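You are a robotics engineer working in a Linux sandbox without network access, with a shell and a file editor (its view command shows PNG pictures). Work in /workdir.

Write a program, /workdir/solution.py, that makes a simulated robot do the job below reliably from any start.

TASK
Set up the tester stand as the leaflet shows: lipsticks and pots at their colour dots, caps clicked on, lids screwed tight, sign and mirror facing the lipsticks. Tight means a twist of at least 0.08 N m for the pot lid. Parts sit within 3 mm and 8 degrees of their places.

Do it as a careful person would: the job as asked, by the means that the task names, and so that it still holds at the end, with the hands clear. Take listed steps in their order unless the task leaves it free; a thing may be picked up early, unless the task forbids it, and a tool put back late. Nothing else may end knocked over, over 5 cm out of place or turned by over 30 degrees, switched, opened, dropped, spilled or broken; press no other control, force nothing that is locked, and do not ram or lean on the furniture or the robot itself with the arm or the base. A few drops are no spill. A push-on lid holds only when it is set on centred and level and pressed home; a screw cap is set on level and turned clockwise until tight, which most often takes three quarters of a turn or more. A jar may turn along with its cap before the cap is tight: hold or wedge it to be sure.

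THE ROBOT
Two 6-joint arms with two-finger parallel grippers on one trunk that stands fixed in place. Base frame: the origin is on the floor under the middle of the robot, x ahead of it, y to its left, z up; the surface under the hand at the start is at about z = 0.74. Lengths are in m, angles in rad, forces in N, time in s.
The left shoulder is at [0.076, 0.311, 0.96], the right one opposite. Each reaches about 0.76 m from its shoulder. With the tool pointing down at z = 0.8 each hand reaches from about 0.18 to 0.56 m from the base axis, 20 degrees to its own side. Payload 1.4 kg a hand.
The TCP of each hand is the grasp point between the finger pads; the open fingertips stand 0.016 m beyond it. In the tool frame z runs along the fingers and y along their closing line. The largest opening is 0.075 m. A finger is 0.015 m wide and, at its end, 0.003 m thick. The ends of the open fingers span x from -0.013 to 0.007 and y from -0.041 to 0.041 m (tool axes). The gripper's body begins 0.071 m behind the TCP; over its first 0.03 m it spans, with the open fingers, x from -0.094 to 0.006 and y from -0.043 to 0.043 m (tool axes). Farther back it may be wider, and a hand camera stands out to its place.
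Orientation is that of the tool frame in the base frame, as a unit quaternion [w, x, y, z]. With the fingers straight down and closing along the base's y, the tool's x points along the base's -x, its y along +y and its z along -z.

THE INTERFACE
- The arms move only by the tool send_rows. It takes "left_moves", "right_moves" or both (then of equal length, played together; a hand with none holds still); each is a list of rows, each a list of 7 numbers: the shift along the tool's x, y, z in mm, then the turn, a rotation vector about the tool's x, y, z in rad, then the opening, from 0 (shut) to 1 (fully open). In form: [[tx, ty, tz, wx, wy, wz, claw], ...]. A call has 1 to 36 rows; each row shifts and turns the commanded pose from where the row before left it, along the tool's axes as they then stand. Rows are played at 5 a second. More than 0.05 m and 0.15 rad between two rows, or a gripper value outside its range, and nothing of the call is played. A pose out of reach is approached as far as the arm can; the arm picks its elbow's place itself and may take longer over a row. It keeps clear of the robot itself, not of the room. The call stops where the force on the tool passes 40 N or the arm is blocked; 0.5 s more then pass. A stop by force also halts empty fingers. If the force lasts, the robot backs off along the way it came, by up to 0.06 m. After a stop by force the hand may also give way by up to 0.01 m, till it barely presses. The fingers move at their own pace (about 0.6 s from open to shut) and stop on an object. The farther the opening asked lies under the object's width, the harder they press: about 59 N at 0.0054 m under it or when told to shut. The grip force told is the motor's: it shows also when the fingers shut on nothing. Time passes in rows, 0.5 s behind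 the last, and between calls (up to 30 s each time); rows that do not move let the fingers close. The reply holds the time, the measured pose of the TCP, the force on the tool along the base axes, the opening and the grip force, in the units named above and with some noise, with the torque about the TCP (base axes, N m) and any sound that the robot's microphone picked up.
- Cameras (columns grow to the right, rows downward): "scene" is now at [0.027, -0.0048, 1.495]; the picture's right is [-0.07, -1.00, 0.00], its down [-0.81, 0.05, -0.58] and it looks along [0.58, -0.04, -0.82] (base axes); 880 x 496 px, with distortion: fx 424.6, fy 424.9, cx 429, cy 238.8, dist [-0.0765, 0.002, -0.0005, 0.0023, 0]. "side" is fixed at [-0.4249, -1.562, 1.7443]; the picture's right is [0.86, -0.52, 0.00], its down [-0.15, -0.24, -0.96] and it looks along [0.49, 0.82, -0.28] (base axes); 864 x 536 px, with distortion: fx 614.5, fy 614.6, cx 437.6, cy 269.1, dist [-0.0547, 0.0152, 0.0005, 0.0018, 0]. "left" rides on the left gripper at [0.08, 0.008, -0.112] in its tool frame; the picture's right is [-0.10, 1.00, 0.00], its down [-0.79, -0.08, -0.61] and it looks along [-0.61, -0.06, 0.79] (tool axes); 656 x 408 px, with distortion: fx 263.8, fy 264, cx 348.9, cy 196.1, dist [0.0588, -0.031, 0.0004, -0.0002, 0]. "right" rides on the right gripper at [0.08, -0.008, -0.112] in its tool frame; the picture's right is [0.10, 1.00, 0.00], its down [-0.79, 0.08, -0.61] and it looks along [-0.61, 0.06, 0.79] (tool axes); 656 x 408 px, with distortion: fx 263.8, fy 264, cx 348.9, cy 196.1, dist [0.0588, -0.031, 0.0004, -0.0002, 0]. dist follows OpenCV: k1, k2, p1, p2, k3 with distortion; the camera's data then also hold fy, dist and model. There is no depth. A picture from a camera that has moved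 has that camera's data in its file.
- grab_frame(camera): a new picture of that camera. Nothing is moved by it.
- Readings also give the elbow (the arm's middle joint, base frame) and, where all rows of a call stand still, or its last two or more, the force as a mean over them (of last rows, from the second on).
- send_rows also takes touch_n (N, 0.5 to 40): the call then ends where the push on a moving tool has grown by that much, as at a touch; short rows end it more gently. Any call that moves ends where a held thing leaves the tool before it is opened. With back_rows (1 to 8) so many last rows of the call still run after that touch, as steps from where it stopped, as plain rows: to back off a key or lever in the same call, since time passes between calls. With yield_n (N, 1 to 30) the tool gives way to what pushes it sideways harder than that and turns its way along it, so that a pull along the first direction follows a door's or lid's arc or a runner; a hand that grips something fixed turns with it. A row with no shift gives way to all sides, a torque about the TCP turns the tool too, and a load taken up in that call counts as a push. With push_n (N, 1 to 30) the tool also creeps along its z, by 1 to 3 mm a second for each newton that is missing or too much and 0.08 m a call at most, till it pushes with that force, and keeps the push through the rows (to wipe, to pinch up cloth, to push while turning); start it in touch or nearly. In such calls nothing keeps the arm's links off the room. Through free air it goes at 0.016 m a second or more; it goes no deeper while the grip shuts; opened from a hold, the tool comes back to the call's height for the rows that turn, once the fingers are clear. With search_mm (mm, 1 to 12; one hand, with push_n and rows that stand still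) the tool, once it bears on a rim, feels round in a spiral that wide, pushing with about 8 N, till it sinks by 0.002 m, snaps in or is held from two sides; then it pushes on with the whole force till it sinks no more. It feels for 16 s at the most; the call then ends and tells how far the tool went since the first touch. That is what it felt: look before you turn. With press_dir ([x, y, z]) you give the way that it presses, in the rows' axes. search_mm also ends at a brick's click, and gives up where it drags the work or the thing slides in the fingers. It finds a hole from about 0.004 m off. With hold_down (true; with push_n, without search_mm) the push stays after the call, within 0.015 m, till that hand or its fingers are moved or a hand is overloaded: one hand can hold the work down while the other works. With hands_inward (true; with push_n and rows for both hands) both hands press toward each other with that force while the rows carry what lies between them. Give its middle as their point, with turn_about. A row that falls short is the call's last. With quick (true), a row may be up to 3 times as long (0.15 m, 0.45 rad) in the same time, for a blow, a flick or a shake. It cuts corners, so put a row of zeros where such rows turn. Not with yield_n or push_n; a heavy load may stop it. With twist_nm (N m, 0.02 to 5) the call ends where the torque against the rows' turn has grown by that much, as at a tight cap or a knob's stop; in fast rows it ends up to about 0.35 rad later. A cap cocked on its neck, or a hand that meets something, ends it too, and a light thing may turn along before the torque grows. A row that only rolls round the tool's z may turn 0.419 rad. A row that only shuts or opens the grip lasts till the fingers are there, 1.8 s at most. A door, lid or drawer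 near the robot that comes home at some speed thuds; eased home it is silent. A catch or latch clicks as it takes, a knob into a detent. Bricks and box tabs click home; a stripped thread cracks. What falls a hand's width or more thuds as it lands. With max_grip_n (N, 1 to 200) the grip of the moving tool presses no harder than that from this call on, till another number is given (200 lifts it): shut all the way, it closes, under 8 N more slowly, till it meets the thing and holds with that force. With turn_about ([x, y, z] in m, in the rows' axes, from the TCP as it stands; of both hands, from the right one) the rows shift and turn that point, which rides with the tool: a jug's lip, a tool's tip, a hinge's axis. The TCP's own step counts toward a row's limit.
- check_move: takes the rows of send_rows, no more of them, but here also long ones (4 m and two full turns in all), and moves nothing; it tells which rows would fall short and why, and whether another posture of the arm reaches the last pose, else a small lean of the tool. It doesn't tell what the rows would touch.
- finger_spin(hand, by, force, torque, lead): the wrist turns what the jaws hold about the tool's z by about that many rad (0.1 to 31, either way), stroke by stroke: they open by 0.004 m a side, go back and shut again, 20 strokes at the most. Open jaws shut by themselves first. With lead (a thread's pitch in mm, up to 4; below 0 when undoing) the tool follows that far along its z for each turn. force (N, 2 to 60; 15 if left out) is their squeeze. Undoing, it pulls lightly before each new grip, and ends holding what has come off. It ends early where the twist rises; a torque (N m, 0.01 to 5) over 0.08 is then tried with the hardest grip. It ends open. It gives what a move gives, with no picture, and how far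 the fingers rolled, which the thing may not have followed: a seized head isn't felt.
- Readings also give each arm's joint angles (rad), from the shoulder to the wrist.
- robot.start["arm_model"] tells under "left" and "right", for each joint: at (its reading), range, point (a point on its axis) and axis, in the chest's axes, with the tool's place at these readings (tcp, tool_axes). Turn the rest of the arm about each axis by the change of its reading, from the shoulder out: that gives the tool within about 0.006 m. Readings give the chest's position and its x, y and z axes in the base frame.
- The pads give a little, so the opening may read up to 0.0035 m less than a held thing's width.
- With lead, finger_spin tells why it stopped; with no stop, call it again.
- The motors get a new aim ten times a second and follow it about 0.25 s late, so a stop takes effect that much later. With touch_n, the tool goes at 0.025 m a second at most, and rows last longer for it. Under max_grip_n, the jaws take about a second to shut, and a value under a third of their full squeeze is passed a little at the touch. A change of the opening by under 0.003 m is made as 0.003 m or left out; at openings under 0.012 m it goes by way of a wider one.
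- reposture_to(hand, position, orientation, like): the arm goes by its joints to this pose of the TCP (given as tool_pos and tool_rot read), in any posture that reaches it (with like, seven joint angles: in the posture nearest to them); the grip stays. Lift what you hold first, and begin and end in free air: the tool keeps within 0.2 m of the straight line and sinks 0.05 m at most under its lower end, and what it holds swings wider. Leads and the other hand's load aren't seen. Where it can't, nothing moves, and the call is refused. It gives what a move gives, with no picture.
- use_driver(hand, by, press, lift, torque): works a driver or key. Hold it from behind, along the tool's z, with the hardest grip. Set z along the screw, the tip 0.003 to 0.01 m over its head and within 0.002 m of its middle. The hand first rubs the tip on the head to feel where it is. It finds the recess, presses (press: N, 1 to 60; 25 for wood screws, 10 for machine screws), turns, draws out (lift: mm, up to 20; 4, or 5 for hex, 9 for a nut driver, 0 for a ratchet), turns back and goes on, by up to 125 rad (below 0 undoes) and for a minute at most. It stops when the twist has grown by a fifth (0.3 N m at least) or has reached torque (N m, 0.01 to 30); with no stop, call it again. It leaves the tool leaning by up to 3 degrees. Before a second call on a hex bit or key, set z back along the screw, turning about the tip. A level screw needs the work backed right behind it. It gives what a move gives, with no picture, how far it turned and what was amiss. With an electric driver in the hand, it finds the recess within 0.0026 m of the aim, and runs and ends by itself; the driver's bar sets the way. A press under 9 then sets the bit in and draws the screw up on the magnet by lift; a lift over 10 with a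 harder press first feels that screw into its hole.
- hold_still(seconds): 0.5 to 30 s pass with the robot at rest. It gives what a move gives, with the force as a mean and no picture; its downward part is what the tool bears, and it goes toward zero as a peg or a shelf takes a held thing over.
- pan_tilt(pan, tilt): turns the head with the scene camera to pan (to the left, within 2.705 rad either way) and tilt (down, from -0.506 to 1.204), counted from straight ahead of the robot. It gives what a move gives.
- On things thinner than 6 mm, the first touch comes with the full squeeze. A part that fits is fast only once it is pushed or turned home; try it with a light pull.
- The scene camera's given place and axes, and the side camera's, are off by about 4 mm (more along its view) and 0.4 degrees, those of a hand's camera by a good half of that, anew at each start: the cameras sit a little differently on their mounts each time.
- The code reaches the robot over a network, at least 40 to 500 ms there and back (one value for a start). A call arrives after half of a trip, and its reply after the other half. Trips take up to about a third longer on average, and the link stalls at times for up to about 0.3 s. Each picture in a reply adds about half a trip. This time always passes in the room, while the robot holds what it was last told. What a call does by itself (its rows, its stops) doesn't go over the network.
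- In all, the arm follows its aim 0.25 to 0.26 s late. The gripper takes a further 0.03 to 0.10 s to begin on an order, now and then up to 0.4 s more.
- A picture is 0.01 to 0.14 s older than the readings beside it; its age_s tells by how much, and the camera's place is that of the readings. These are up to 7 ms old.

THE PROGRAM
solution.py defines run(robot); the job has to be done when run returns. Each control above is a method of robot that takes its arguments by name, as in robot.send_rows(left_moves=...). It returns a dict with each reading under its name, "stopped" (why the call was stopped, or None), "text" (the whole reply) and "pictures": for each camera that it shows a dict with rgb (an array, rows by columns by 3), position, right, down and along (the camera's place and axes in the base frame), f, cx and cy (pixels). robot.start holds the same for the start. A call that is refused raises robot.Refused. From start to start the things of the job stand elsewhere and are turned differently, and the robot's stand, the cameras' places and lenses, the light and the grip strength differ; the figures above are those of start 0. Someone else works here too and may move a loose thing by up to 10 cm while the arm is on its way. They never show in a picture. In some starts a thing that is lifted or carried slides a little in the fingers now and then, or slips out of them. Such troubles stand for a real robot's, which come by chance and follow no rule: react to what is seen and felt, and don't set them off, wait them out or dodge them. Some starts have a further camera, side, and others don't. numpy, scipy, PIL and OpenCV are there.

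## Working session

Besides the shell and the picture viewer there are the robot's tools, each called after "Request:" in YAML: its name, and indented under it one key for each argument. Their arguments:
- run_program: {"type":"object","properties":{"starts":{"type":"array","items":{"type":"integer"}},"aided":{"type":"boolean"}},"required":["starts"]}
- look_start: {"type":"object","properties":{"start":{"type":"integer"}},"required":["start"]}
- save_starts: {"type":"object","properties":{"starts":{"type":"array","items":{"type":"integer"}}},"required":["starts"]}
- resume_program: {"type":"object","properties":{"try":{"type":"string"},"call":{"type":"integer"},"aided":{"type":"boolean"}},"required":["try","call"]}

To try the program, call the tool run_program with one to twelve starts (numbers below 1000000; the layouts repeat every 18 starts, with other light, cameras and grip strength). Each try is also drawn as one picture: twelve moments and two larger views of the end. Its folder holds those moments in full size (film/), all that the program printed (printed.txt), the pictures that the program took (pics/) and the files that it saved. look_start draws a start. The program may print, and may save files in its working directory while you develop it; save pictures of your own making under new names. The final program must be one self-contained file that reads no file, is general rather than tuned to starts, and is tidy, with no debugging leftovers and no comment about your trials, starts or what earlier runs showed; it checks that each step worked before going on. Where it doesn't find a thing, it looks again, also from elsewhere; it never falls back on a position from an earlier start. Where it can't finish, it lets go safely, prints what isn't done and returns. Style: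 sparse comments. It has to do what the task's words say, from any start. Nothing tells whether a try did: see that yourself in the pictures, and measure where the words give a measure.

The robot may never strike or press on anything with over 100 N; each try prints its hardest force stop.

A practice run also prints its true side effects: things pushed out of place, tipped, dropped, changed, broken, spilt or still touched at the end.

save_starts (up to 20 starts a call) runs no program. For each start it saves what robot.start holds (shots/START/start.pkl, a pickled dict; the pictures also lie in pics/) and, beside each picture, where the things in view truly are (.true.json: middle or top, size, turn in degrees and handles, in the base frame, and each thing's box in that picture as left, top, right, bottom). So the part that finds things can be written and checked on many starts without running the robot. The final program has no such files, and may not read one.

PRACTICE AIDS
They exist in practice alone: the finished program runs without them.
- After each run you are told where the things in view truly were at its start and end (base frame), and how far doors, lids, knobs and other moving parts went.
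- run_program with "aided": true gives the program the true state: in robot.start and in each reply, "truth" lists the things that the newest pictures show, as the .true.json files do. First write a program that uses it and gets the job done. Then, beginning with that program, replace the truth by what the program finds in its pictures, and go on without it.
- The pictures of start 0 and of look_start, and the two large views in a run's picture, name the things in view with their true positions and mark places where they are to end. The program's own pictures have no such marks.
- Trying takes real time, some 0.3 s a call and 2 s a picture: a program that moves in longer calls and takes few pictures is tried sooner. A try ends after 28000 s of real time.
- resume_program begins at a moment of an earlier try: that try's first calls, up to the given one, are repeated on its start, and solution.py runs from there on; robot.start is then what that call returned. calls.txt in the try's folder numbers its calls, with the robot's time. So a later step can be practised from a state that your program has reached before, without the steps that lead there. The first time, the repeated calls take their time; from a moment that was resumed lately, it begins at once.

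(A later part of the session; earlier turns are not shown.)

```bash
cd /workdir && cat src/d_stand.py src/e_parts.py src/e_search.py
```

```text
# ---------------------------------------------------------------- the stand, in mm of its own frame

HOLES, HOLE_Y, STEP_TOP = (-100, -50, 0, 50, 100), -46, 26.4
POCKETS, RING, POCKET_Y, DECK, POCKET_TOP = (-98, -34, 30), 98, 10, 20, 34
RAILS, SLOT_Y, RAIL_TOP = ((-128.1, 32.2), (41, 131)), 63.4, 40


def stand_model():
    edges = [box_edge(-135, 135, -68.1, -24.2, STEP_TOP, -1, 30, 8),
             round_edge((RING, POCKET_Y, POCKET_TOP), 17.4, 1, 24),
             round_edge((RING, POCKET_Y, POCKET_TOP), 21.4, -1, 24)]
    boxes = [((-135, -68.1, 0), (135, -24.2, STEP_TOP)), ((-140, -75, 0), (140, 75, 6)),
             ((-135, -24, 0), (135, 55, DECK))]
    for x in HOLES:
        edges += [round_edge((x, HOLE_Y, STEP_TOP), 10, 1, 20), round_edge((x, -61.9, STEP_TOP), 4.7, 1, 10)]
    for x in POCKETS:
        edges.append(round_edge((x, POCKET_Y, DECK + 0.3), 4.6, 1, 10))
        for half, bright in ((18.8, 1), (23.1, -1)):
            edges.append(box_edge(x - half, x + half, POCKET_Y - half, POCKET_Y + half, POCKET_TOP, bright, 7, 7))
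        for u, v in ((-21, 0), (21, 0), (0, -21), (0, 21)):
            a, b = (2.1, 23.1) if u else (23.1, 2.1)
            boxes.append(((x + u - a, POCKET_Y + v - b, 0), (x + u + a, POCKET_Y + v + b, POCKET_TOP)))
    for x0, x1 in RAILS:
        count = int((x1 - x0) / 8)
        edges += [box_edge(x0, x1, 55.5, 72.9, RAIL_TOP, -1, count, 4),
                  box_edge(x0 + 4.1, x1 - 4.1, 60.9, 65.8, RAIL_TOP, 1, count, 2)]
        boxes.append(((x0, 55.5, 0), (x1, 72.9, RAIL_TOP)))
    return np.vstack(edges), np.array(boxes) * MM


STAND_EDGES, STAND_BOXES = stand_model()
STAND_OUTLINE = np.array([((-140, -75, 0), (140, 75, 7)), ((-135, -68, 0), (135, 55, STEP_TOP)),
                          ((-121, -13, 0), (120, 33, POCKET_TOP)), ((-128, 55, 0), (131, 73, RAIL_TOP))]) * MM


def fit_fingers(view):
    """The tool's pose as its fingers show it, with the information matrix and the share of edges that match."""
    inner = np.array([[4, 0, 16], [-4.9, 0, 16], [-12.2, 0, 8], [-18.7, 0, 0], [-24.9, 0, -10], [-32.5, 0, -22]])
    outer = np.array([[6, 2.9, 15], [6.6, 4.3, 5], [7.1, 5.6, -5], [7.6, 7.3, -15], [8.1, 11, -25]])
    tip = np.array([[6, 0.5, 16], [6, 1.3, 16]])
    edges = []
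    for side in (-1, 1):
        for line, bright in ((inner, -side * EY), (outer, side * EY), (tip, EZ)):
            line = (line + (view.width / MM / 2 + 0.4) * EY) * (1, side, 1)
            edges += [straight_edge(a, b, bright, 4) for a, b in zip(line, line[1:])]
    edges = np.vstack(edges)
    view.free[:] = 1
    T, shift = slide_edges(view, edges, [shifted(view.tool, view.T[:3, 2] * d) for d in np.arange(-9, 10, 3) * MM], 20)
    T = shifted(T, view.T[:3, :2] @ (shift / view.f * 0.145))
    return fit_edges([(view, edges)], T, view.tool, firmness([0.004] * 3 + [0.006] * 3), (4, 3, 2, 1.5, 1.5))


def stand_edges_in(view, T):
    points = STAND_EDGES[:, :3]
    return STAND_EDGES[view.sees(apply(T, points)) & ~behind_boxes(points, apply(inv(T), view.T[:3, 3]), STAND_BOXES)]


def fit_stand(view, prior, sigma, slide=0):
    """The stand's pose near the prior, its information matrix, and the share of its edges that match."""
    T, reaches = prior, (3, 2, 1.5, 1.5)
    if slide:
        along, eye = view.T[:3, 2], view.T[:3, 3]
        turns = np.radians(np.arange(-2, 2.1, 2) if slide < 25 else np.arange(-8, 8.1, 2))
        poses = [frame(eye + along * depth, rot(along * turn)) @ frame(-eye) @ prior
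                 for turn in turns for depth in ((0,) if slide < 25 else (-0.012, 0, 0.012))]
        edges = STAND_EDGES[~behind_boxes(STAND_EDGES[:, :3], apply(inv(T), eye), STAND_BOXES)]
        T, shift = slide_edges(view, edges[::2], poses, slide)
        points = apply(T, edges[::25, :3])
        goal = view.project(points) + shift
        swing = gauss_newton(lambda w: (view.project((points - eye) @ rot(w).T + eye) - goal).ravel(), np.zeros(3), 2)[0]
        T, reaches = frame(eye, rot(swing)) @ frame(-eye) @ T, (6, 5, 4, 3) + reaches
    edges = stand_edges_in(view, T)
    if len(edges) < 40:
        return prior, np.zeros((6, 6)), 0.0
    return fit_edges([(view, edges)], T, prior, firmness(sigma), reaches)


def flattened(T):
    return upright(T[0, 3], T[1, 3], TABLE, heading(T[:3, 0]))


class Floor:
    """A grid over the table on which pictures are laid flat."""

    def __init__(self, cell, x=(0.16, 0.82), y=(-0.66, 0.58)):
        self.cell = cell
        self.xy = np.dstack(np.meshgrid(np.arange(*x, cell), np.arange(*y, cell), indexing="ij"))

    def pixels(self, view, z):
        return view.project(np.dstack([self.xy, np.full(self.xy.shape[:2], z)]))

    def best(self, image, shape, radius, yaws, allowed):
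        """Score, x, y and yaw of the best match for each yaw; shape gives the template from its own x and y."""
        grid = np.arange(-int(radius / self.cell), int(radius / self.cell) + 1) * self.cell
        x, y = np.meshgrid(grid, grid, indexing="ij")
        for yaw in yaws:
            kernel = shape(np.cos(yaw) * x + np.sin(yaw) * y, np.cos(yaw) * y - np.sin(yaw) * x)
            score = cv2.filter2D(image, -1, np.float32(kernel)) * allowed
            at = np.unravel_index(score.argmax(), score.shape)
            yield score[at], *self.xy[at], yaw


def framed(half_x, half_y, rim):
    """Template of a rectangle against its surroundings."""
    def shape(x, y):
        out = np.maximum(np.abs(x) - half_x, np.abs(y) - half_y)
        inside, outside = out < 0, (out > 0) & (out < rim)
        return inside / inside.sum() - outside / outside.sum()
    return shape


def find_stand(view):
    floor = Floor(4 * MM)
    red, _, blue = cv2.split(sample(view.rgb.astype(np.float32), floor.pixels(view, TABLE + 0.025)))
    white = np.clip((blue / (red + 1) - 0.78) / 0.12, 0, 1) * np.clip((blue - 108) / 20, 0, 1)
    yaws, allowed = np.radians(np.arange(0, 180, 3)), (floor.xy[..., 0] < 0.68) & (np.abs(floor.xy[..., 1]) < 0.42)
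    guesses = sorted(floor.best(white, framed(0.136, 0.072, 0.014), 0.18, yaws, allowed))
    sigma = (0.03, 0.03, 0.005, 0.007, 0.007, 0.2)
    for _, x, y, yaw in guesses[:-13:-3]:
        fits = [fit_stand(view, upright(x, y, TABLE, yaw + turn), sigma, 8) for turn in (0, np.pi)]
        T, _, share = max(fits, key=lambda fit: fit[2])
        if share > 0.5:
            return T
    return None


def calibrate(arm, sightings, stands):
    """Fits the arm's model to sightings of the stand, and of the fingers (those without a stand)."""
    n, trust = len(arm.x), np.ones(len(sightings))

    def residual(y):
        arm.tune(y[:n])
        slack = y[n:].reshape(-1, 3)
        rows = [(arm.x - CALIBRATION_MEAN) / CALIBRATION_SIGMA, (slack / (0.0015, 0.0015, 0.004)).ravel()]
        for weight, (k, q, drag, seen, root) in zip(trust, sightings):
            target = inv(arm.mount)
            if k is not None:
                target = target @ inv(arm.model(q, drag)) @ stands[k] @ upright(*slack[k, :2], 0, slack[k, 2])
            rows.append(weight * root @ untwist(inv(seen) @ target))
        return np.concatenate(rows)

    y = np.r_[arm.x, np.zeros(3 * len(stands))]
    for step in range(5):
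        y = gauss_newton(residual, y, 1)[0]
        misfit = norm(residual(y)[len(y):].reshape(-1, 6)) / trust
        if step:
            if misfit.max() < 7:
                break
            trust = 1 / (1 + (misfit / 7) ** 4) ** 0.5
    return misfit


def sighting(k, view, T, H, noise):
    covariance = np.linalg.inv(H / 0.25 + np.eye(6)) + np.diag(np.square(noise))
    return k, view.q, view.drag, inv(view.T) @ T, np.linalg.cholesky(np.linalg.inv(covariance)).T


# ---------------------------------------------------------------- colours and shapes

PAINTS = {
    "red": [(150, 25, 35), (85, 24, 22)], "orange": [(200, 102, 45), (145, 75, 38)],
    "pink": [(195, 110, 150), (130, 68, 80)], "purple": [(82, 36, 98), (46, 24, 46)],
    "brown": [(100, 54, 34), (66, 42, 30)], "green": [(85, 122, 88)], "yellow": [(165, 145, 68)],
    "blue": [(75, 108, 148)], "gold": [(130, 90, 30), (75, 58, 25)],
    "copper": [(112, 70, 58), (70, 48, 46), (175, 125, 115), (42, 28, 26), (88, 54, 31), (138, 86, 58)],
    "swab": [(125, 120, 115), (200, 198, 195), (80, 75, 68)],
    "white": [(215, 218, 220)], "mat": [(80, 87, 94)], "wood": [(175, 155, 124)], "card": [(112, 98, 72)],
    "black": [(22, 22, 22), (44, 40, 35)], "rose": [(135, 95, 110)], "clear": [], "frost": [], "open": []}
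PAINT = {name: i for i, name in enumerate(PAINTS)}


def paint_table():
    """For each paint and each colour of 32 x 32 x 32, how likely the colour shows that paint."""
    def features(rgb):
        r, g, b = np.log(np.asarray(rgb) + 12.0)
        return (r - b) / 2 ** 0.5 + 1j * (r + b - 2 * g) / 6 ** 0.5, (r + g + b) / 3

    chroma, light = features(np.indices((32, 32, 32)).reshape(3, -1) * 8 + 3.5)
    table = np.zeros((len(PAINTS), len(light)), np.float32)
    for row, tones in zip(table, PAINTS.values()):
        for tone, level in map(features, tones):
            off = (chroma - tone) * np.exp(-1j * np.angle(tone))
            along, across = 0.05 + 0.2 * abs(tone), 0.035 + 0.07 * abs(tone)
            far = (off.real / along) ** 2 + (off.imag / across) ** 2 + ((light - level) / 0.4) ** 2
            row += np.exp(-far / 2) / (along * across) ** 0.5
    weight = np.where(np.arange(len(table)) < PAINT["white"], 0.2, 1)[:, None]
    weight[PAINT["swab"]] = 0.01
    return np.float32(table / (table * (1 - weight) + (table * weight).sum(0) + 0.3))


PAINT_TABLE = paint_table()


def likeness(paint, rgb):
    coarse = (rgb >> 3).astype(np.int32)
    return PAINT_TABLE[paint, coarse[..., 0] << 10 | coarse[..., 1] << 5 | coarse[..., 2]]


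def tone(rgb):
    """Lightness and warmth of colours."""
    red, green, blue = np.moveaxis(rgb + np.float32(5), -1, 0)
    return np.log(green), (red - blue) / (red + blue)


def sheen(inside, outside):
    """How much one tone looks like the other seen through clear plastic: greyer on wood, lighter elsewhere."""
    (light, warm), (light_out, warm_out) = inside, outside
    greyer = np.clip((warm_out - warm) / 0.06, -1, 1) * (light > light_out - 0.3)
    lighter = np.clip((light - light_out) / 0.14, -1, 1) * (warm < np.maximum(warm_out, 0) + 0.03)
    return np.where(warm_out > 0.1, greyer, lighter)


def seen_mean(values, free):
    return (values * free).sum(1) / (free.sum(1) + 2)


CIRCLE = np.array([(np.cos(a), np.sin(a)) for a in np.arange(48) * np.pi / 24])


def oblong(x, y):
    return np.array([(x, y), (-x, y), (-x, -y), (x, -y)], float)


class Shape:
    """Bodies that are each an outline swept along a profile of (scale, z in mm, paint from there on)."""

    def __init__(self, *bodies):
        self.bodies, seams, spots = [], [], []
        for outline, profile in bodies:
            scale, z = np.array([row[:2] for row in profile], float).T
            paints = [PAINT[row[2]] for row in profile[:-1]]
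            self.bodies.append((outline, scale * MM, z * MM + np.arange(len(z)) * 1e-9))
            corner = np.dstack([outline * scale[:, None, None], np.tile(z[:, None], len(outline))]) * MM
            onward = np.roll(corner, -1, 1)
            middle = (corner[1:] + corner[:-1] + onward[1:] + onward[:-1]) / 4
            normal = unit(np.cross(onward[1:] - corner[:-1], corner[1:] - onward[:-1]))
            flat = len(outline) == 4
            for i, j in np.ndindex(middle.shape[:2]):
                lines = [(corner[i, j], corner[i + 1, j], (i, j - 1))]
                if i and (flat or j % 3 == 0):
                    lines.append((corner[i, j], onward[i, j], (i - 1, j)))
                for a, b, other in lines:
                    sharp = normal[i, j] @ normal[other] < 0.8 or paints[i] != paints[other[0]]
                    faces = [np.r_[unit(middle[f] - (a + b) / 2), normal[f], paints[f[0]]] for f in ((i, j), other)]
                    count = int(min(norm(b - a) / (3.5 * MM) + 1, 14))
                    seams += [np.r_[a + (b - a) * (k + 0.5) / count, unit(b - a), sharp, *faces] for k in range(count)]
                if norm(corner[i + 1, j] - corner[i, j]) > 2.5 * MM and (flat or j % 4 == 0):
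                    for s, t in itertools.product((0.2, 0.5, 0.8) if flat else (0.5,), (0.3, 0.7)):
                        low, high = corner[i:i + 2, j] * (1 - s) + onward[i:i + 2, j] * s
                        spots.append(np.r_[low + (high - low) * t, normal[i, j], paints[i]])
        self.seams, self.spots = np.array(seams), np.array(spots)
        self.size = np.abs(self.seams[:, :3]).max(0) * (2, 2, 1)
        self.middle = self.size * EZ / 2
        self.round = all(len(outline) > 4 for outline, _ in bodies)
        self.hull = self.seams[ConvexHull(self.seams[:, :3]).vertices, :3]

    @functools.cache
    def sunk(self, depth):
        """The shape as it shows with its foot hidden this deep."""
        shape = copy.copy(self)
        shape.seams, shape.spots = self.seams[self.seams[:, 2] > depth], self.spots[self.spots[:, 2] > depth]
        return shape

    def shaded(self, points, eye):
        """Whether the shape itself lies between the points and the eye."""
        path = points[:, None] + unit(eye - points)[:, None] * (1.6 ** np.arange(9) * MM)[:, None]
        inside = False
        for outline, scale, z in self.bodies:
            out = norm(path[..., :2]) if len(outline) > 4 else (np.abs(path[..., :2]) / outline[0]).max(-1)
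            inside |= (out < 0.97 * np.interp(path[..., 2], z, scale, 0, 0)).any(1)
        return inside

    def outline(self, eye):
        """The edges that show from the eye, and the paint inside each (-1 for a mere crease)."""
        s = self.seams
        first, second = (np.einsum("ij,ij->i", eye - s[:, :3], s[:, k:k + 3]) > 0 for k in (10, 17))
        keep = (first ^ second) | (first & second & (s[:, 6] > 0))
        s, first, second = s[keep], first[keep], second[keep]
        inside = np.where(first[:, None], s[:, 7:14], s[:, 14:21])
        paint = np.where(first & second & (s[:, 13] == s[:, 20]), -1, inside[:, 6])
        inward = inside[:, :3] - 0.3 * inside[:, 3:6] * (first ^ second)[:, None]
        keep = ~self.shaded(s[:, :3], eye)
        return np.c_[s[:, :6], inward][keep], paint[keep].astype(int)

    @functools.cache
    def template(self, direction, distance):
        eye = self.middle + unit(np.array(direction, float)) * 1.3 ** distance
        edges, inner = self.outline(eye)
        painted = (inner >= 0) & (inner != PAINT["open"])
        edges, inner = edges[painted], inner[painted]
        spots = self.spots[(unit(eye - self.spots[:, :3]) * self.spots[:, 3:6]).sum(1) > 0.4]
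        spots = spots[~self.shaded(spots[:, :3], eye) & (spots[:, 6] < PAINT["clear"])]
        spots, few = spots[::len(spots) // 24 + 1], slice(None, None, len(edges) // 56 + 1)
        return edges[few], inner[few], spots[:, :3], spots[:, 6].astype(int)

    def match(self, view, R, centres, blur):
        """For the shape's middle at each of the centres: how well the view agrees, and the share of it in sight."""
        eye = (view.T[:3, 3] - centres.mean(0)) @ R
        if self.round:
            R, eye = R @ rot(heading(eye) * EZ), np.array([np.hypot(eye[0], eye[1]), 0, eye[2]])
        edges, inner, spots, paints = self.template(tuple(np.round(unit(eye) * 16)), round(np.log(norm(eye)) / 0.262))
        feet = centres - R @ self.middle
        gap = image_edges(view, edges, frame(feet.mean(0), R))[1] * (1.1 + blur * view.f[0] / norm(eye))
        uv = view.project(np.vstack([edges[:, :3], spots]) @ R.T + feet[:, None])
        uv, on = uv[:, :len(edges)], uv[:, len(edges):]
        free = sample(view.free, uv)
        score = seen_mean(self.rim(view, inner, uv, gap), free)
        if len(spots):
            score = 0.6 * score + 0.4 * seen_mean(likeness(paints, sample(view.rgb, on)), sample(view.free, on))
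        return score, free.mean(1)

    def rim(self, view, paints, uv, gap):
        inside, outside = sample(view.rgb, uv + gap), sample(view.rgb, uv - gap)
        contrast = np.minimum(norm(inside - np.float32(outside)) / 140, 0.35)
        return 0.65 * (likeness(paints, inside) - likeness(paints, outside)) + contrast

    def score(self, views, R, centres, blur=0.0):
        scores, shares = np.array([self.match(view, R, centres, blur) for view in views]).transpose(1, 0, 2)
        return (scores * shares).sum(0) / (shares.sum(0) + 0.1)

    def height(self, R):
        """How high the middle is when the shape rests on a level surface."""
        return ((self.middle - self.hull) @ R[2]).max()


class Clear(Shape):
    """A clear tube with a frosted top and a gold ring that shows through it."""

    def outline(self, eye):
        edges, paints = super().outline(eye)
        ring = round_edge((0, 0, 1.2), 9.3, 1, 16)
        keep = (paints != PAINT["open"]) | (edges[:, 2] < 1 * MM)
        return np.vstack([edges[keep], ring]), np.r_[paints[keep], [PAINT["gold"]] * len(ring)]

    def rim(self, view, paints, uv, gap):
        tones = [tone(sample(view.rgb, uv + k * gap)) for k in (-2, -0.7, 0, 0.7, 2)]
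        warm = np.array([warmth for _, warmth in tones])
        ring = np.clip((warm[1:4].max(0) - (warm[0] + warm[4]) / 2) / 0.06 - 0.3, -0.3, 1)
        return np.where(paints == PAINT["gold"], ring, sheen(tone(sample(view.rgb, uv + gap)), tone(sample(view.rgb, uv - gap))))


class Plate(Shape):
    """A plate with a coloured border whose lower edge is hidden in a slot."""

    def __init__(self, width, paint):
        super().__init__(slab(width, 4, 100, paint))
        self.spots = self.spots[:0]

    def outline(self, eye):
        edges, paints = super().outline(eye)
        keep = (edges[:, 2] > 1 * MM) | (np.abs(edges[:, 4]) > 0.9)
        return edges[keep], paints[keep]


def slab(x, y, z, paint):
    return oblong(x / 2, y / 2), [(0, 0, paint), (1, 0, paint), (1, z, paint), (0, z)]


def lipstick(shade):
    return Shape((CIRCLE, [(0, 0, shade), (7.8, 0, shade), (9.3, 1.5, shade), (9.3, 26.6, "gold"), (9.4, 29, shade),
                           (9.3, 30, "open"), (7.4, 30, "gold"), (7.4, 48, "open"), (5.7, 48, shade), (5.7, 60, shade),
                           (4.85, 64.5, shade), (2, 68, shade), (0, 68)]))


def pot(shade):
    return Shape(slab(35.6, 35.6, 27, shade), (CIRCLE, [(14.8, 27, shade), (13.6, 34.6, shade), (12.4, 35.6, "white"), (0, 35.6)]))


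LID = Shape((CIRCLE, [(0, 0, "gold"), (17.4, 0, "gold"), (17.3, 12, "gold"), (15.8, 13.4, "gold"), (0, 13.4)]))
CUP = Shape((CIRCLE, [(0, 0, "copper"), (16.5, 0, "copper"), (16.5, 50, "copper"), (11, 50, "open"),
                      (12, 62, "swab"), (13, 67, "swab"), (0, 69)]))
CAP = Clear((CIRCLE, [(0, 0, "open"), (10, 0, "open"), (10, 2.4, "clear"), (10, 43, "frost"), (0, 43)]))
SIGN, MIRROR = Plate(150, "rose"), Plate(80, "black")
MAT, BIN = Shape(slab(220, 250, 6, "mat")), Shape(slab(210, 280, 90, "card"))
LEAFLET, STAND = Shape(slab(420, 4, 300, "white")), Shape(slab(280, 150, 32, "white"))


# ---------------------------------------------------------------- finding things

RESTING, LEANING, PERCHED = range(3)


def lattice(reach, step, dimensions=2):
    line = np.arange(-round(reach / step), round(reach / step) + 1) * step
    return np.array([p + (0,) * (3 - dimensions) for p in itertools.product(line, repeat=dimensions)])


def posed(shape, centre, R):
    return frame(centre - R @ shape.middle, R)


def find_fixture(view, shape, around, reach, lean=0.0, turns=(0,)):
    """Pose of a large thing that stands on the table, about square to the robot."""
    centre, yaw = np.r_[around[:2], 0], -np.pi / 2
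    for step, turns in ((0.008, turns), (0.004, (-0.02, 0, 0.02)), (0.002, (-0.01, 0, 0.01)), (0.001, (0,))):
        options = []
        for turn in turns:
            R = rot((yaw + turn) * EZ) @ rot(-lean * EX)
            centres = lattice(reach, step) + (*centre[:2], TABLE + shape.height(R))
            scores = shape.score([view], R, centres, step / 2)
            options.append((scores.max(), centres[scores.argmax()], yaw + turn, R))
        score, centre, yaw, R = max(options, key=lambda option: option[0])
        reach = 2 * step
    return posed(shape, centre, R), score


def find_mats(view):
    floor = Floor(6 * MM)
    image = likeness(PAINT["mat"], sample(view.rgb, floor.pixels(view, TABLE)))
    guesses = [next(floor.best(image, framed(0.125, 0.11, 0.02), 0.15, [0], floor.xy[..., 1] * side < -0.08))
               for side in (-1, 1)]
    return [find_fixture(view, MAT, guess[1:3], 0.016, turns=(-0.08, -0.04, 0, 0.04, 0.08))[0] for guess in guesses]


def level(mats, points):
    """Height of the table or the mat under the points."""
    on = [(np.abs(apply(inv(mat), points)[..., :2]) < MAT.size[:2] / 2 + 2 * MM).all(-1) for mat in mats]
    return TABLE + MAT.size[2] * np.any(on, 0)


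def clue_map(views, floor, paint, height):
    """Where, at this height over the table, the views agree on the paint."""
    total, count = 0.3 * np.log(0.08), 0.3
    for view in views:
        uv = floor.pixels(view, TABLE + height)
        rgb, free = sample(view.rgb, uv), np.float32(sample(view.free, uv))
        image = likeness(PAINT[paint], rgb)
        if paint == "clear":
            share = cv2.GaussianBlur(free, (0, 0), 4) + 0.001
            around = [cv2.GaussianBlur(channel * free, (0, 0), 4) / share for channel in tone(rgb)]
            image = np.maximum(sheen(tone(rgb), around), 0)
        weight = cv2.GaussianBlur(free, (0, 0), 1.3) / (1 + (norm(floor.xy - view.T[:2, 3]) / (view.T[2, 3] - TABLE)) ** 4)
        total, count = total + weight * np.log(cv2.GaussianBlur(image * free, (0, 0), 1.3) + 0.08), count + weight
    return np.exp(total / count) - 0.08


def likely_spots(views, clue, obstacles, count):
    """The likeliest places of a thing of one paint, at one of some heights, with a second paint close by."""
    (paint, heights, partner), floor = clue, Floor(4 * MM, x=(0.2, 0.8))
    score = np.array([clue_map(views, floor, paint, height) for height in heights])
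    if partner:
        close = np.max([clue_map(views, floor, partner, height) for height in (0.02, *heights[2:])], 0)
        score *= cv2.dilate(close, np.ones((11, 11))) + 0.02
    points = np.dstack([floor.xy, np.full(score.shape[1:], TABLE + 0.018)])
    for obstacle in obstacles:
        score *= distances(points, obstacle) > 0.003
    for _ in range(count):
        k, i, j = np.unravel_index(score.argmax(), score.shape)
        yield np.r_[floor.xy[i, j], TABLE + heights[k]]
        score[:, norm(floor.xy - floor.xy[i, j]) < 0.022] = 0


def best_views(views, point, count):
    around = point + lattice(0.02, 0.02)
    merit = [view.sees(around).mean() ** 2 * view.f[0] / (norm(point - view.T[:3, 3]) + 0.15)
             * ((point - view.T[:3, 3]) @ view.T[:3, 2] > 0.05) for view in views]
    return [views[i] for i in np.argsort(merit)[::-1][:count] if merit[i] > 0]


def attitude(bearing, tilt, spin=0.0):
    return rot(bearing * EZ) @ rot(tilt * EY) @ rot(spin * EZ)


def climb(shape, views, mats, centre, R, step, freedom):
    """Improves the place and the attitude of a thing; its score pays a toll for its freedom."""
    def best(R, reach):
        centres = centre + lattice(reach, step, 2 + (freedom == PERCHED))
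        centres[:, 2] = np.maximum(centres[:, 2] * (freedom == PERCHED), level(mats, centre) + shape.height(R))
        scores = shape.score(views, R, centres, step / 2)
        return scores.max(), centres[scores.argmax()], R

    score, centre, R = best(R, 2 * step)
    turns = (not shape.round or abs(R[2, 2]) < 0.9999, freedom > RESTING, freedom == PERCHED, freedom == PERCHED and not shape.round)
    for k, sign in itertools.product(np.flatnonzero(turns), (-1, 1)):
        across = unit(np.cross(EZ, R[:, 2]) + 1e-6 * EY)
        axis = (EZ, across, np.cross(across, R[:, 2]), R[:, 2])[k]
        for _ in range(4):
            option = best(rot(sign * axis * step * 50) @ R, step)
            if option[0] < score + 0.002:
                break
            score, centre, R = option
    return score - 0.04 * freedom, centre, R, freedom


def search(shape, views, mats, centre, tilts, perched=False):
    """The score and the pose of the shape near the centre: on the table with one of the tilts, or perched in any way."""
    views, options = best_views(views, centre, 5), []
    if not views:
        return 0.0, None
    for tilt in range(0, 181, 30) if perched else tilts:
        spins = [0] if shape.round else range(0, 90, 15) if tilt % 180 == 0 else (0, 30, 60) if perched else [0]
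        for bearing, spin in itertools.product(range(0, 360, 30) if tilt % 180 else [0], spins):
            R = attitude(*np.radians((bearing, tilt, spin)))
            centres = centre + (lattice(0.015, 0.005, 3) if perched else lattice(0.02, 0.004 if tilt % 180 else 0.003))
            centres[:, 2] = np.maximum(centres[:, 2] * perched, level(mats, centres) + shape.height(R))
            scores = shape.score(views[:3], R, centres, 0.002)
            options.append((scores.max(), centres[scores.argmax()], R, PERCHED if perched else LEANING if tilt % 90 else RESTING))
    ranked = sorted(options[1:], key=lambda option: -option[0])
    options = [climb(shape, views, mats, centre, R, 0.002, freedom) for _, centre, R, freedom in options[:1] + ranked[:3 + 3 * perched]]
    _, centre, R, freedom = max(options, key=lambda option: option[0])
    score, centre, R, _ = climb(shape, views, mats, centre, R, 0.001, freedom)
    if isinstance(shape, Clear):
        score *= min(max(view.f[0] / norm(centre - view.T[:3, 3]) for view in views) / 850, 1)
    return score, posed(shape, centre, R)


def find_plate(shape, views, around, reach):
    centre, yaw = apply(around, shape.middle), heading(around[:3, 0])
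    views = best_views(views, centre, 4)
    for step, turn in ((0.003, 0.06), (0.001, 0.02)):
        centres = centre + lattice(reach, step)
        scores = np.array([shape.score(views, rot((yaw + k * turn) * EZ), centres, step / 3) for k in (-1, 0, 1)])
        k, i = np.unravel_index(scores.argmax(), scores.shape)
        centre, yaw, reach = centres[i], yaw + (k - 1) * turn, step
    return scores.max(), posed(shape, centre, rot(yaw * EZ))


def find_held_plate(shape, view, prior, pinch):
    """A held plate is seen edge on: its lower near corner ends a dark strip, and its upper one begins a bluer strip."""
    end, light = np.sign(apply(inv(prior), view.T[:3, 3])[0]) * shape.size[0] / 2, np.log(smoothed(view) + 10)
    corners = np.array([(end, 0, 0), (end, 0, shape.size[2]), (end / 2, 0, shape.size[2])]) - pinch[:3, 3]
    shifts, steps, options = np.arange(-16, 16, 0.4)[:, None] * MM * EX, np.array([1.5, 3, 6])[:, None, None], []
    for roll, turn in itertools.product(np.arange(-0.04, 0.041, 0.01), np.arange(-0.3, 0.3, 0.008)):
        T = prior @ pinch @ twist((0, 0, 0, roll, turn, 0))
        low, high, top = view.project(apply(T, corners[:, None] + shifts))
        down, along = unit(low - high) * steps, unit(top - high) * steps
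        tip = (sample(light, low + down) - sample(light, low - down))[..., 1].mean(0)
        edge = (sample(light, high + along) - sample(light, high + down))[..., 2].mean(0)
        strip = ((high - low) * unit(top - high)).sum(1) > 15
        scores = strip * (tip + 0.7 * np.minimum(edge, 0.9)) - 4 * norm(shifts) - 0.3 * abs(turn) - abs(roll)
        options.append((scores.max(), T @ frame(shifts[scores.argmax()]) @ inv(pinch)))
    print("held plate", round(max(option[0] for option in options), 2))
    return max(options, key=lambda option: option[0])[1]


def fit_shape(shape, view, prior, axes, shift, turn, slope=(0, 0)):
    """The pose near the prior that the view shows, and its score. Shift and turn tell how freely the shape may
    move along and about the axes; as it moves, it rises by the slope."""
    shifts = np.array(list(itertools.product(*(np.arange(-8, 8.1) * MM if s > 0.0015 else [0] for s in shift)))) @ axes.T
    shifts[:, 2] += shifts[:, :2] @ slope
    freest, centre, options = np.argmax(turn), apply(prior, shape.middle), []
    for angle in np.arange(-3, 4) * 0.05 if turn[freest] > 0.02 else [0]:
        R = rot(axes[:, freest] * angle) @ prior[:3, :3]
        scores = shape.score([view], R, centre + shifts) - 5 * norm(shifts) - 0.3 * abs(angle)
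        options.append((scores.max(), posed(shape, centre + shifts[scores.argmax()], R)))
    T = max(options, key=lambda option: option[0])[1]
    if isinstance(shape, Clear):
        return T, shape.score([view], T[:3, :3], apply(T, shape.middle[None]))[0]
    edges, paints = shape.outline(apply(inv(T), view.T[:3, 3]))
    edges = np.c_[edges, paints][view.sees(apply(T, edges[:, :3])) & (paints >= 0)]
    if len(edges) < 10:
        return prior, 0.0
    edges[:, :3] -= shape.middle
    ways = np.kron(np.eye(2), prior[:3, :3].T @ axes)
    stiffness = ways @ firmness(np.r_[shift, turn]) @ ways.T + np.diag([0] * 5 + [1e8 * shape.round])
    middle = frame(shape.middle)
    T = fit_edges([(view, edges)], T @ middle, prior @ middle, stiffness, (2.5, 2, 1.5, 1.5))[0] @ inv(middle)
    return T, shape.score([view], T[:3, :3], apply(T, shape.middle[None]), 0.0005)[0]
```

```bash
cd /workdir && cat src/f_space.py src/g_kinds.py
```

```text
# ---------------------------------------------------------------- free space

def solid(T, size, cylinder=False):
    """An obstacle that stands on the origin of T."""
    return inv(T @ frame(size[2] / 2 * EZ)), np.array(size) / 2, cylinder


def block(low, high, T=np.eye(4)):
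    low, high = np.array(low), np.array(high)
    return solid(T @ frame(np.r_[(low + high)[:2] / 2, low[2]]), high - low)


def distances(points, obstacle):
    back, half, cylinder = obstacle
    p = np.abs(apply(back, points))
    if cylinder:
        p = np.stack([np.hypot(p[..., 0], p[..., 1]), 0 * p[..., 0], p[..., 2]], -1)
    return norm(np.maximum(p - half, 0)) + np.minimum((p - half).max(-1), 0)


def close_to(points, obstacles, reach):
    low, high = points.min(0), points.max(0)
    middle, radius = (low + high) / 2, norm(high - low) / 2 + reach
    return [(back, half, cylinder) for back, half, cylinder in obstacles
            if (np.abs(back[:3, :3] @ middle + back[:3, 3]) < half + radius).all()]


def clearance(points, obstacles, enough=0.03):
    return min([enough] + [distances(points, obstacle).min() for obstacle in close_to(points, obstacles, enough)])


@functools.lru_cache(32)
def hand_points(opening):
    """Points on the surface of the fingers, the gripper's body and the camera, in the tool frame."""
    points = []
    for z in np.array([16, 10, 3, -4, -12, -20, -28, -37, -47, -56]) * MM:
        back, thick = (np.interp(-z, -FINGER[:, 0], FINGER[:, i]) for i in (1, 2))
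        for x in np.linspace(back, FINGER_FRONT, int((FINGER_FRONT - back) / 0.011) + 2):
            points += [(x, side * (opening / 2 + y), z) for side in (-1, 1) for y in (0, thick)]
    points += itertools.product(np.linspace(-0.094, 0.006, 8), np.linspace(-0.046, 0.046, 8), (-0.06,))
    points += itertools.product(np.linspace(-0.096, 0.008, 6), (-0.05, 0, 0.05), (-0.075, -0.095))
    points += itertools.product((-0.096, -0.07, -0.015), (-0.025, 0, 0.025), (-0.115, -0.15))
    points += itertools.product((0.07, 0.087, 0.104), (-0.02, 0, 0.02), (-0.104, -0.136))
    points += [(x, 0, -0.118) for x in (0.01, 0.03, 0.05)]
    return np.array(points)


# the wrist's motors, which do not roll with the tool
WRIST_POINTS = np.array(list(itertools.product((-0.135, -0.1, -0.044, -0.015), (-0.028, 0.028), (-0.138, -0.195))))
ROBOT_PLATE = block((-0.2, -0.44, 0.83), (0.17, 0.44, 0.9))


def screened(points, eye, obstacles):
    """For each point, whether an obstacle stands between it and the eye."""
    rays = points[:, None] + (eye - points)[:, None] * np.linspace(0.02, 0.95, 28)[:, None]
    return np.any([np.zeros(len(points))] + [(distances(rays, obstacle) < 0).any(1) for obstacle in close_to(rays.reshape(-1, 3), obstacles, 0)], 0)


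# ---------------------------------------------------------------- the parts and their places

class Kind:
    """A sort of part. Holds are pairs of height and width in mm; only the first serves to seat it."""

    def __init__(self, name, shape, hand, holds, squeeze, lean, clue=None, tilts=None, count=1):
        self.name, self.shape, self.hand, self.holds, self.squeeze = name, shape, hand, holds, squeeze
        self.lean, self.clue, self.tilts, self.count = lean, clue, tilts, count


POTS = [Kind(shade + " pot", pot(shade), "right", [(23, 35.6), (12, 35.6), (34, 29)], 30, 30, (shade, [0.025], None), (0, 90, 180))
        for shade in ("green", "yellow", "blue")]
LIDS = Kind("lid", LID, "right", [(10, 34.6), (4, 34.6)], 20, 0, ("gold", [0.016], None), (0, 90), 3)
SWAB_CUP = Kind("swab cup", CUP, "right", [(36, 32.8), (26, 32.8), (44, 32.8), (13, 32.8)], 30, 30, ("copper", [0.027], None),
                (0, 50, 90))
LIPSTICKS = [Kind(shade + " lipstick", lipstick(shade), "left", [(23, 18.6), (15, 18.6), (39, 14.6)], 20, 30,
                  ("gold", [0.013, 0.042], shade), (0, 30, 60, 90))
             for shade in ("red", "orange", "pink", "purple", "brown")]
CAPS = Kind("cap", CAP, "left", [(28, 20), (20, 20), (35, 20)], 14, 20, ("clear", [0.017, 0.049], None), (0, 90, 180), 5)
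THE_MIRROR = Kind("mirror", MIRROR, "right", [], 8, 30)
THE_SIGN = Kind("sign", SIGN, "left", [], 8, 30)
KINDS = [THE_MIRROR, THE_SIGN, *POTS, SWAB_CUP, LIDS, *(LIPSTICKS[i] for i in (0, 2, 3, 1, 4)), CAPS]
LEAST_SCORE = 0.3
# what is fixed on the mats, in their own frames: the plates' holders and the lipsticks' hoops
HOLDERS = {THE_SIGN: (0, (0, 0.089, 0.006)), THE_MIRROR: (1, (0.044, 0.089, 0.006))}
HOOPS = np.array([(25, -36, 6), (-25, -36, 6), (75, -96, 6), (0, -96, 6), (-75, -96, 6)]) * MM


class Seat:
    """A place in the stand's frame, with the height at which a part's foot first meets it."""

    def __init__(self, kind, x, y, floor, rim, beneath=None):
        self.kind, self.beneath = kind, beneath
        self.T, self.depth = frame(np.array([x, y, floor]) * MM), (rim - floor) * MM

    def reach(self, grasp):
        """How deep the part goes in before the fingers have to let go."""
        return self.depth if self.beneath else min(self.depth, grasp.height - 9 * MM)


HOLE_FLOOR, SLOT_FLOOR = 10, 20
POT_SEATS = [Seat(kind, x, POCKET_Y, DECK, POCKET_TOP) for kind, x in zip(POTS, POCKETS)]
LIPSTICK_SEATS = [Seat(kind, x, HOLE_Y, HOLE_FLOOR, STEP_TOP) for kind, x in zip(LIPSTICKS, HOLES)]
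STEPS = [POT_SEATS,
         [Seat(LIDS, x, POCKET_Y, DECK + 28.6, DECK + 35.6, seat) for x, seat in zip(POCKETS, POT_SEATS)],
         [Seat(SWAB_CUP, RING, POCKET_Y, DECK, POCKET_TOP)],
         LIPSTICK_SEATS,
         [Seat(CAPS, x, HOLE_Y, HOLE_FLOOR + 30, HOLE_FLOOR + 68, seat) for x, seat in zip(HOLES, LIPSTICK_SEATS)],
         [Seat(THE_MIRROR, 86, SLOT_Y, SLOT_FLOOR, RAIL_TOP)],
         [Seat(THE_SIGN, -48, SLOT_Y, SLOT_FLOOR, RAIL_TOP)]]
SPARE_SLOT = Seat(THE_MIRROR, -20, SLOT_Y, SLOT_FLOOR, RAIL_TOP)


class Part:
    def __init__(self, kind, T, seat=None):
        self.kind, self.shape, self.T, self.seat = kind, kind.shape, T, seat

    def middle(self):
        return apply(self.T, self.shape.middle)

    def solid(self):
        return solid(self.T, np.maximum(self.shape.size, (0, 0.01, 0)), self.shape.round)

    def hide(self, view):
        view.hide(apply(self.T, self.shape.hull), 1)


class Table:
    """What is known of the things on the table."""

    def __init__(self, stand):
        self.stand, self.parts, self.failures, self.handy, self.margin = stand, [], [], {}, 2 * MM

    def see_fixtures(self, view):
        self.mats = find_mats(view)
        bins = [find_fixture(view, BIN, apply(mat, np.array([x, -0.035, 0])), 0.008)[0]
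                for mat, x in zip(self.mats, (-0.241, 0.241))]
        self.leaflet = find_fixture(view, LEAFLET, (self.mats[0] + self.mats[1])[:2, 3] / 2 + (0.24, 0), 0.07,
                                    np.radians(30), (-0.08, -0.04, 0, 0.04, 0.08))[0]
        self.fixed = [ROBOT_PLATE, block((-0.21, 0, 0), (0.21, 0.1, 0.3), self.leaflet)]
        self.fixed += [solid(T, BIN.size + (0.004, 0.004, 0.004)) for T in bins]
        self.fixed += [solid(self.mats[0] @ frame(at), (0.029, 0.029, 0.008), True) for at in HOOPS]
        self.fixed += [solid(self.holder(kind), (0.8 * kind.shape.size[0], 0.02, 0.012)) for kind in HOLDERS]

    def place_stand(self, T):
        T = flattened(T)
        for part in self.parts:
            if part.seat:
                part.T = T @ inv(self.stand) @ part.T
        self.stand = T

    def obstacles(self, *without):
        boxes = [block(low, high, self.stand) for low, high in STAND_OUTLINE]
        return self.fixed + boxes + [part.solid() for part in self.parts if part not in without]

    def loose(self, kind):
        return [part for part in self.parts if part.kind is kind and part.seat in (None, SPARE_SLOT)]

    def sitter(self, seat):
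        return next((part for part in self.parts if part.seat is seat), None)

    def missing(self, kind):
        return kind.count - sum(part.kind is kind for part in self.parts)

    def holder(self, kind):
        mat, at = HOLDERS[kind]
        return self.mats[mat] @ frame(at)

    def failed_at(self, T, turn=0.4):
        """How often a try has failed with the tool near this pose."""
        return sum(norm((T - F)[:3, 3]) < 0.035 and norm(rotvec(T[:3, :3].T @ F[:3, :3])) <= turn for F in self.failures)

    def identify(self, views, kinds):
        """Finds the loose parts of these kinds anew."""
        views, before = [view.copy() for view in views], self.parts
        self.parts = [part for part in self.parts if part.seat or part.kind not in kinds]
        for part, view in itertools.product(self.parts, views):
            if part.seat or part.kind is THE_MIRROR:
                part.hide(view)
        for kind in kinds:
            wanted = self.missing(kind)
            if kind is CAPS:
                for view in views:
                    for at in HOOPS:
                        view.hide(apply(self.mats[0], round_edge(at / MM + 7 * EZ, 14, 1, 12)[:, :3]), 1)
                    view.hide(apply(self.stand, STAND.hull), 1)
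                    view.hide(apply(self.leaflet, LEAFLET.hull), 1)
                    for part in self.parts:
                        part.hide(view)
            if not wanted:
                continue
            if kind in HOLDERS:
                found = [find_plate(kind.shape, views, T, 0.012) for T in [self.holder(kind)] + [part.T for part in before if part.kind is kind]]
            else:
                found = [search(kind.shape, views, self.mats, xy, kind.tilts)
                         for xy in likely_spots(views, kind.clue, self.obstacles(), 3 * wanted + 1)]
            found = [(score, T) for score, T in found if score > LEAST_SCORE]
            for score, T in sorted(found, key=lambda pair: -pair[0] * 0.8 ** self.failed_at(pair[1], np.pi)):
                if wanted and clearance(apply(T, np.outer((0.3, 0.5, 0.7, 0.9), kind.shape.size * EZ)), self.obstacles()) > 0.002:
                    wanted -= 1
                    self.parts.append(Part(kind, T))
                    print("found", kind.name, round(score, 2), self.parts[-1].middle(), T[:3, 2].round(2))
                    for view in views if kind is not THE_SIGN else ():
                        self.parts[-1].hide(view)

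    def around(self, part):
        """The obstacles other than the part and what it sits on or bears."""
        return self.obstacles(*(other for other in self.parts if norm((other.middle() - part.middle())[:2]) < 0.008))

    def in_sight(self, part, eye):
        points = apply(part.T, part.shape.middle + np.outer((-0.3, 0, 0.3, 0.45), part.shape.size * EZ))
        return 1 - screened(points, eye, self.around(part)).mean()

    def unhidden(self, view, part):
        """The view without what stands before the part."""
        view, eye, reach = view.copy(), view.T[:3, 3], norm(part.shape.size) / 2 + 0.02
        across = unit(np.cross(part.middle() - eye, view.T[:3, 1]))
        points = part.middle() + lattice(reach, reach / 16)[:, :2] @ (across, unit(np.cross(part.middle() - eye, across)))
        radius = int(view.f[0] * reach / 16 / norm(part.middle() - eye)) + 1
        for u, v in view.project(points)[screened(points, eye, self.around(part))].astype(int).tolist():
            cv2.circle(view.free, (u, v), radius, 0, -1)
        return view

    def spot(self, part, views):
        """Finds the part anew near where it was. A single view may only confirm its pose."""
        views, R = [self.unhidden(view, part) for view in views], part.T[:3, :3]
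        if part.kind in HOLDERS:
            score, T = find_plate(part.shape, views, part.T, 0.012)
            print("spot plate", round(score, 2), (T - part.T)[:3, 3])
        else:
            tilt = np.degrees(np.arccos(np.clip(R[2, 2], -1, 1)))
            leaning = bool(abs(wrap(tilt, 90)) > 7)
            tilt = tilt if leaning else round(tilt / 90) * 90
            angles = np.array([heading(R[:, 2] if tilt % 180 else R[:, 0]), np.radians(tilt)])
            centre = part.middle()
            for step in (0.003, 0.002, 0.001):
                score, centre, angles, _ = climb(part.shape, views, self.mats, centre, angles, step, leaning)
            T, other = posed(part.shape, centre, attitude(*angles)), search(part.shape, views, self.mats, centre[:2], part.kind.tilts)
            print("spot", len(views), part.kind.name, round(score, 2), round(other[0], 2), (centre - part.middle()) * 1e3)
            if len(views) == 1 and (other[0] > score + 0.05 or norm(centre - part.middle()) > 0.006):
                return False
            score, T = other if other[0] > score + 0.04 else (score, T)
        if score < LEAST_SCORE * (1.1 if len(views) == 1 else 0.7):
            return False
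        part.T = T
        return True

    def sharpen(self, part, view):
        """Fits the part's edges where enough of it shows; tells whether it seems to be there still."""
        view = self.unhidden(view, part)
        shown = part.shape.match(view, part.T[:3, :3], part.middle()[None], 0)[1][0]
        lean = 0.05 if abs(wrap(np.arccos(np.clip(part.T[2, 2], -1, 1)), np.pi / 2)) > 0.1 else 0.008
        ray = unit(part.middle() - view.T[:3, 3])
        slope = np.clip(0.25 * ray[:2] / max(-ray[2], 0.1), -1.5, 1.5)
        T, score = fit_shape(part.shape, view, part.T, np.eye(3), (0.004, 0.004, 0.001), (lean, lean, 0.1), slope)
        print("sharpen", round(score, 2), round(shown, 2), (apply(T, part.shape.middle) - part.middle()) * 1e3)
        if shown > 0.35 and score > 0.7 * LEAST_SCORE:
            part.T = T
        return shown < 0.35 or score > 0.45 * LEAST_SCORE
```

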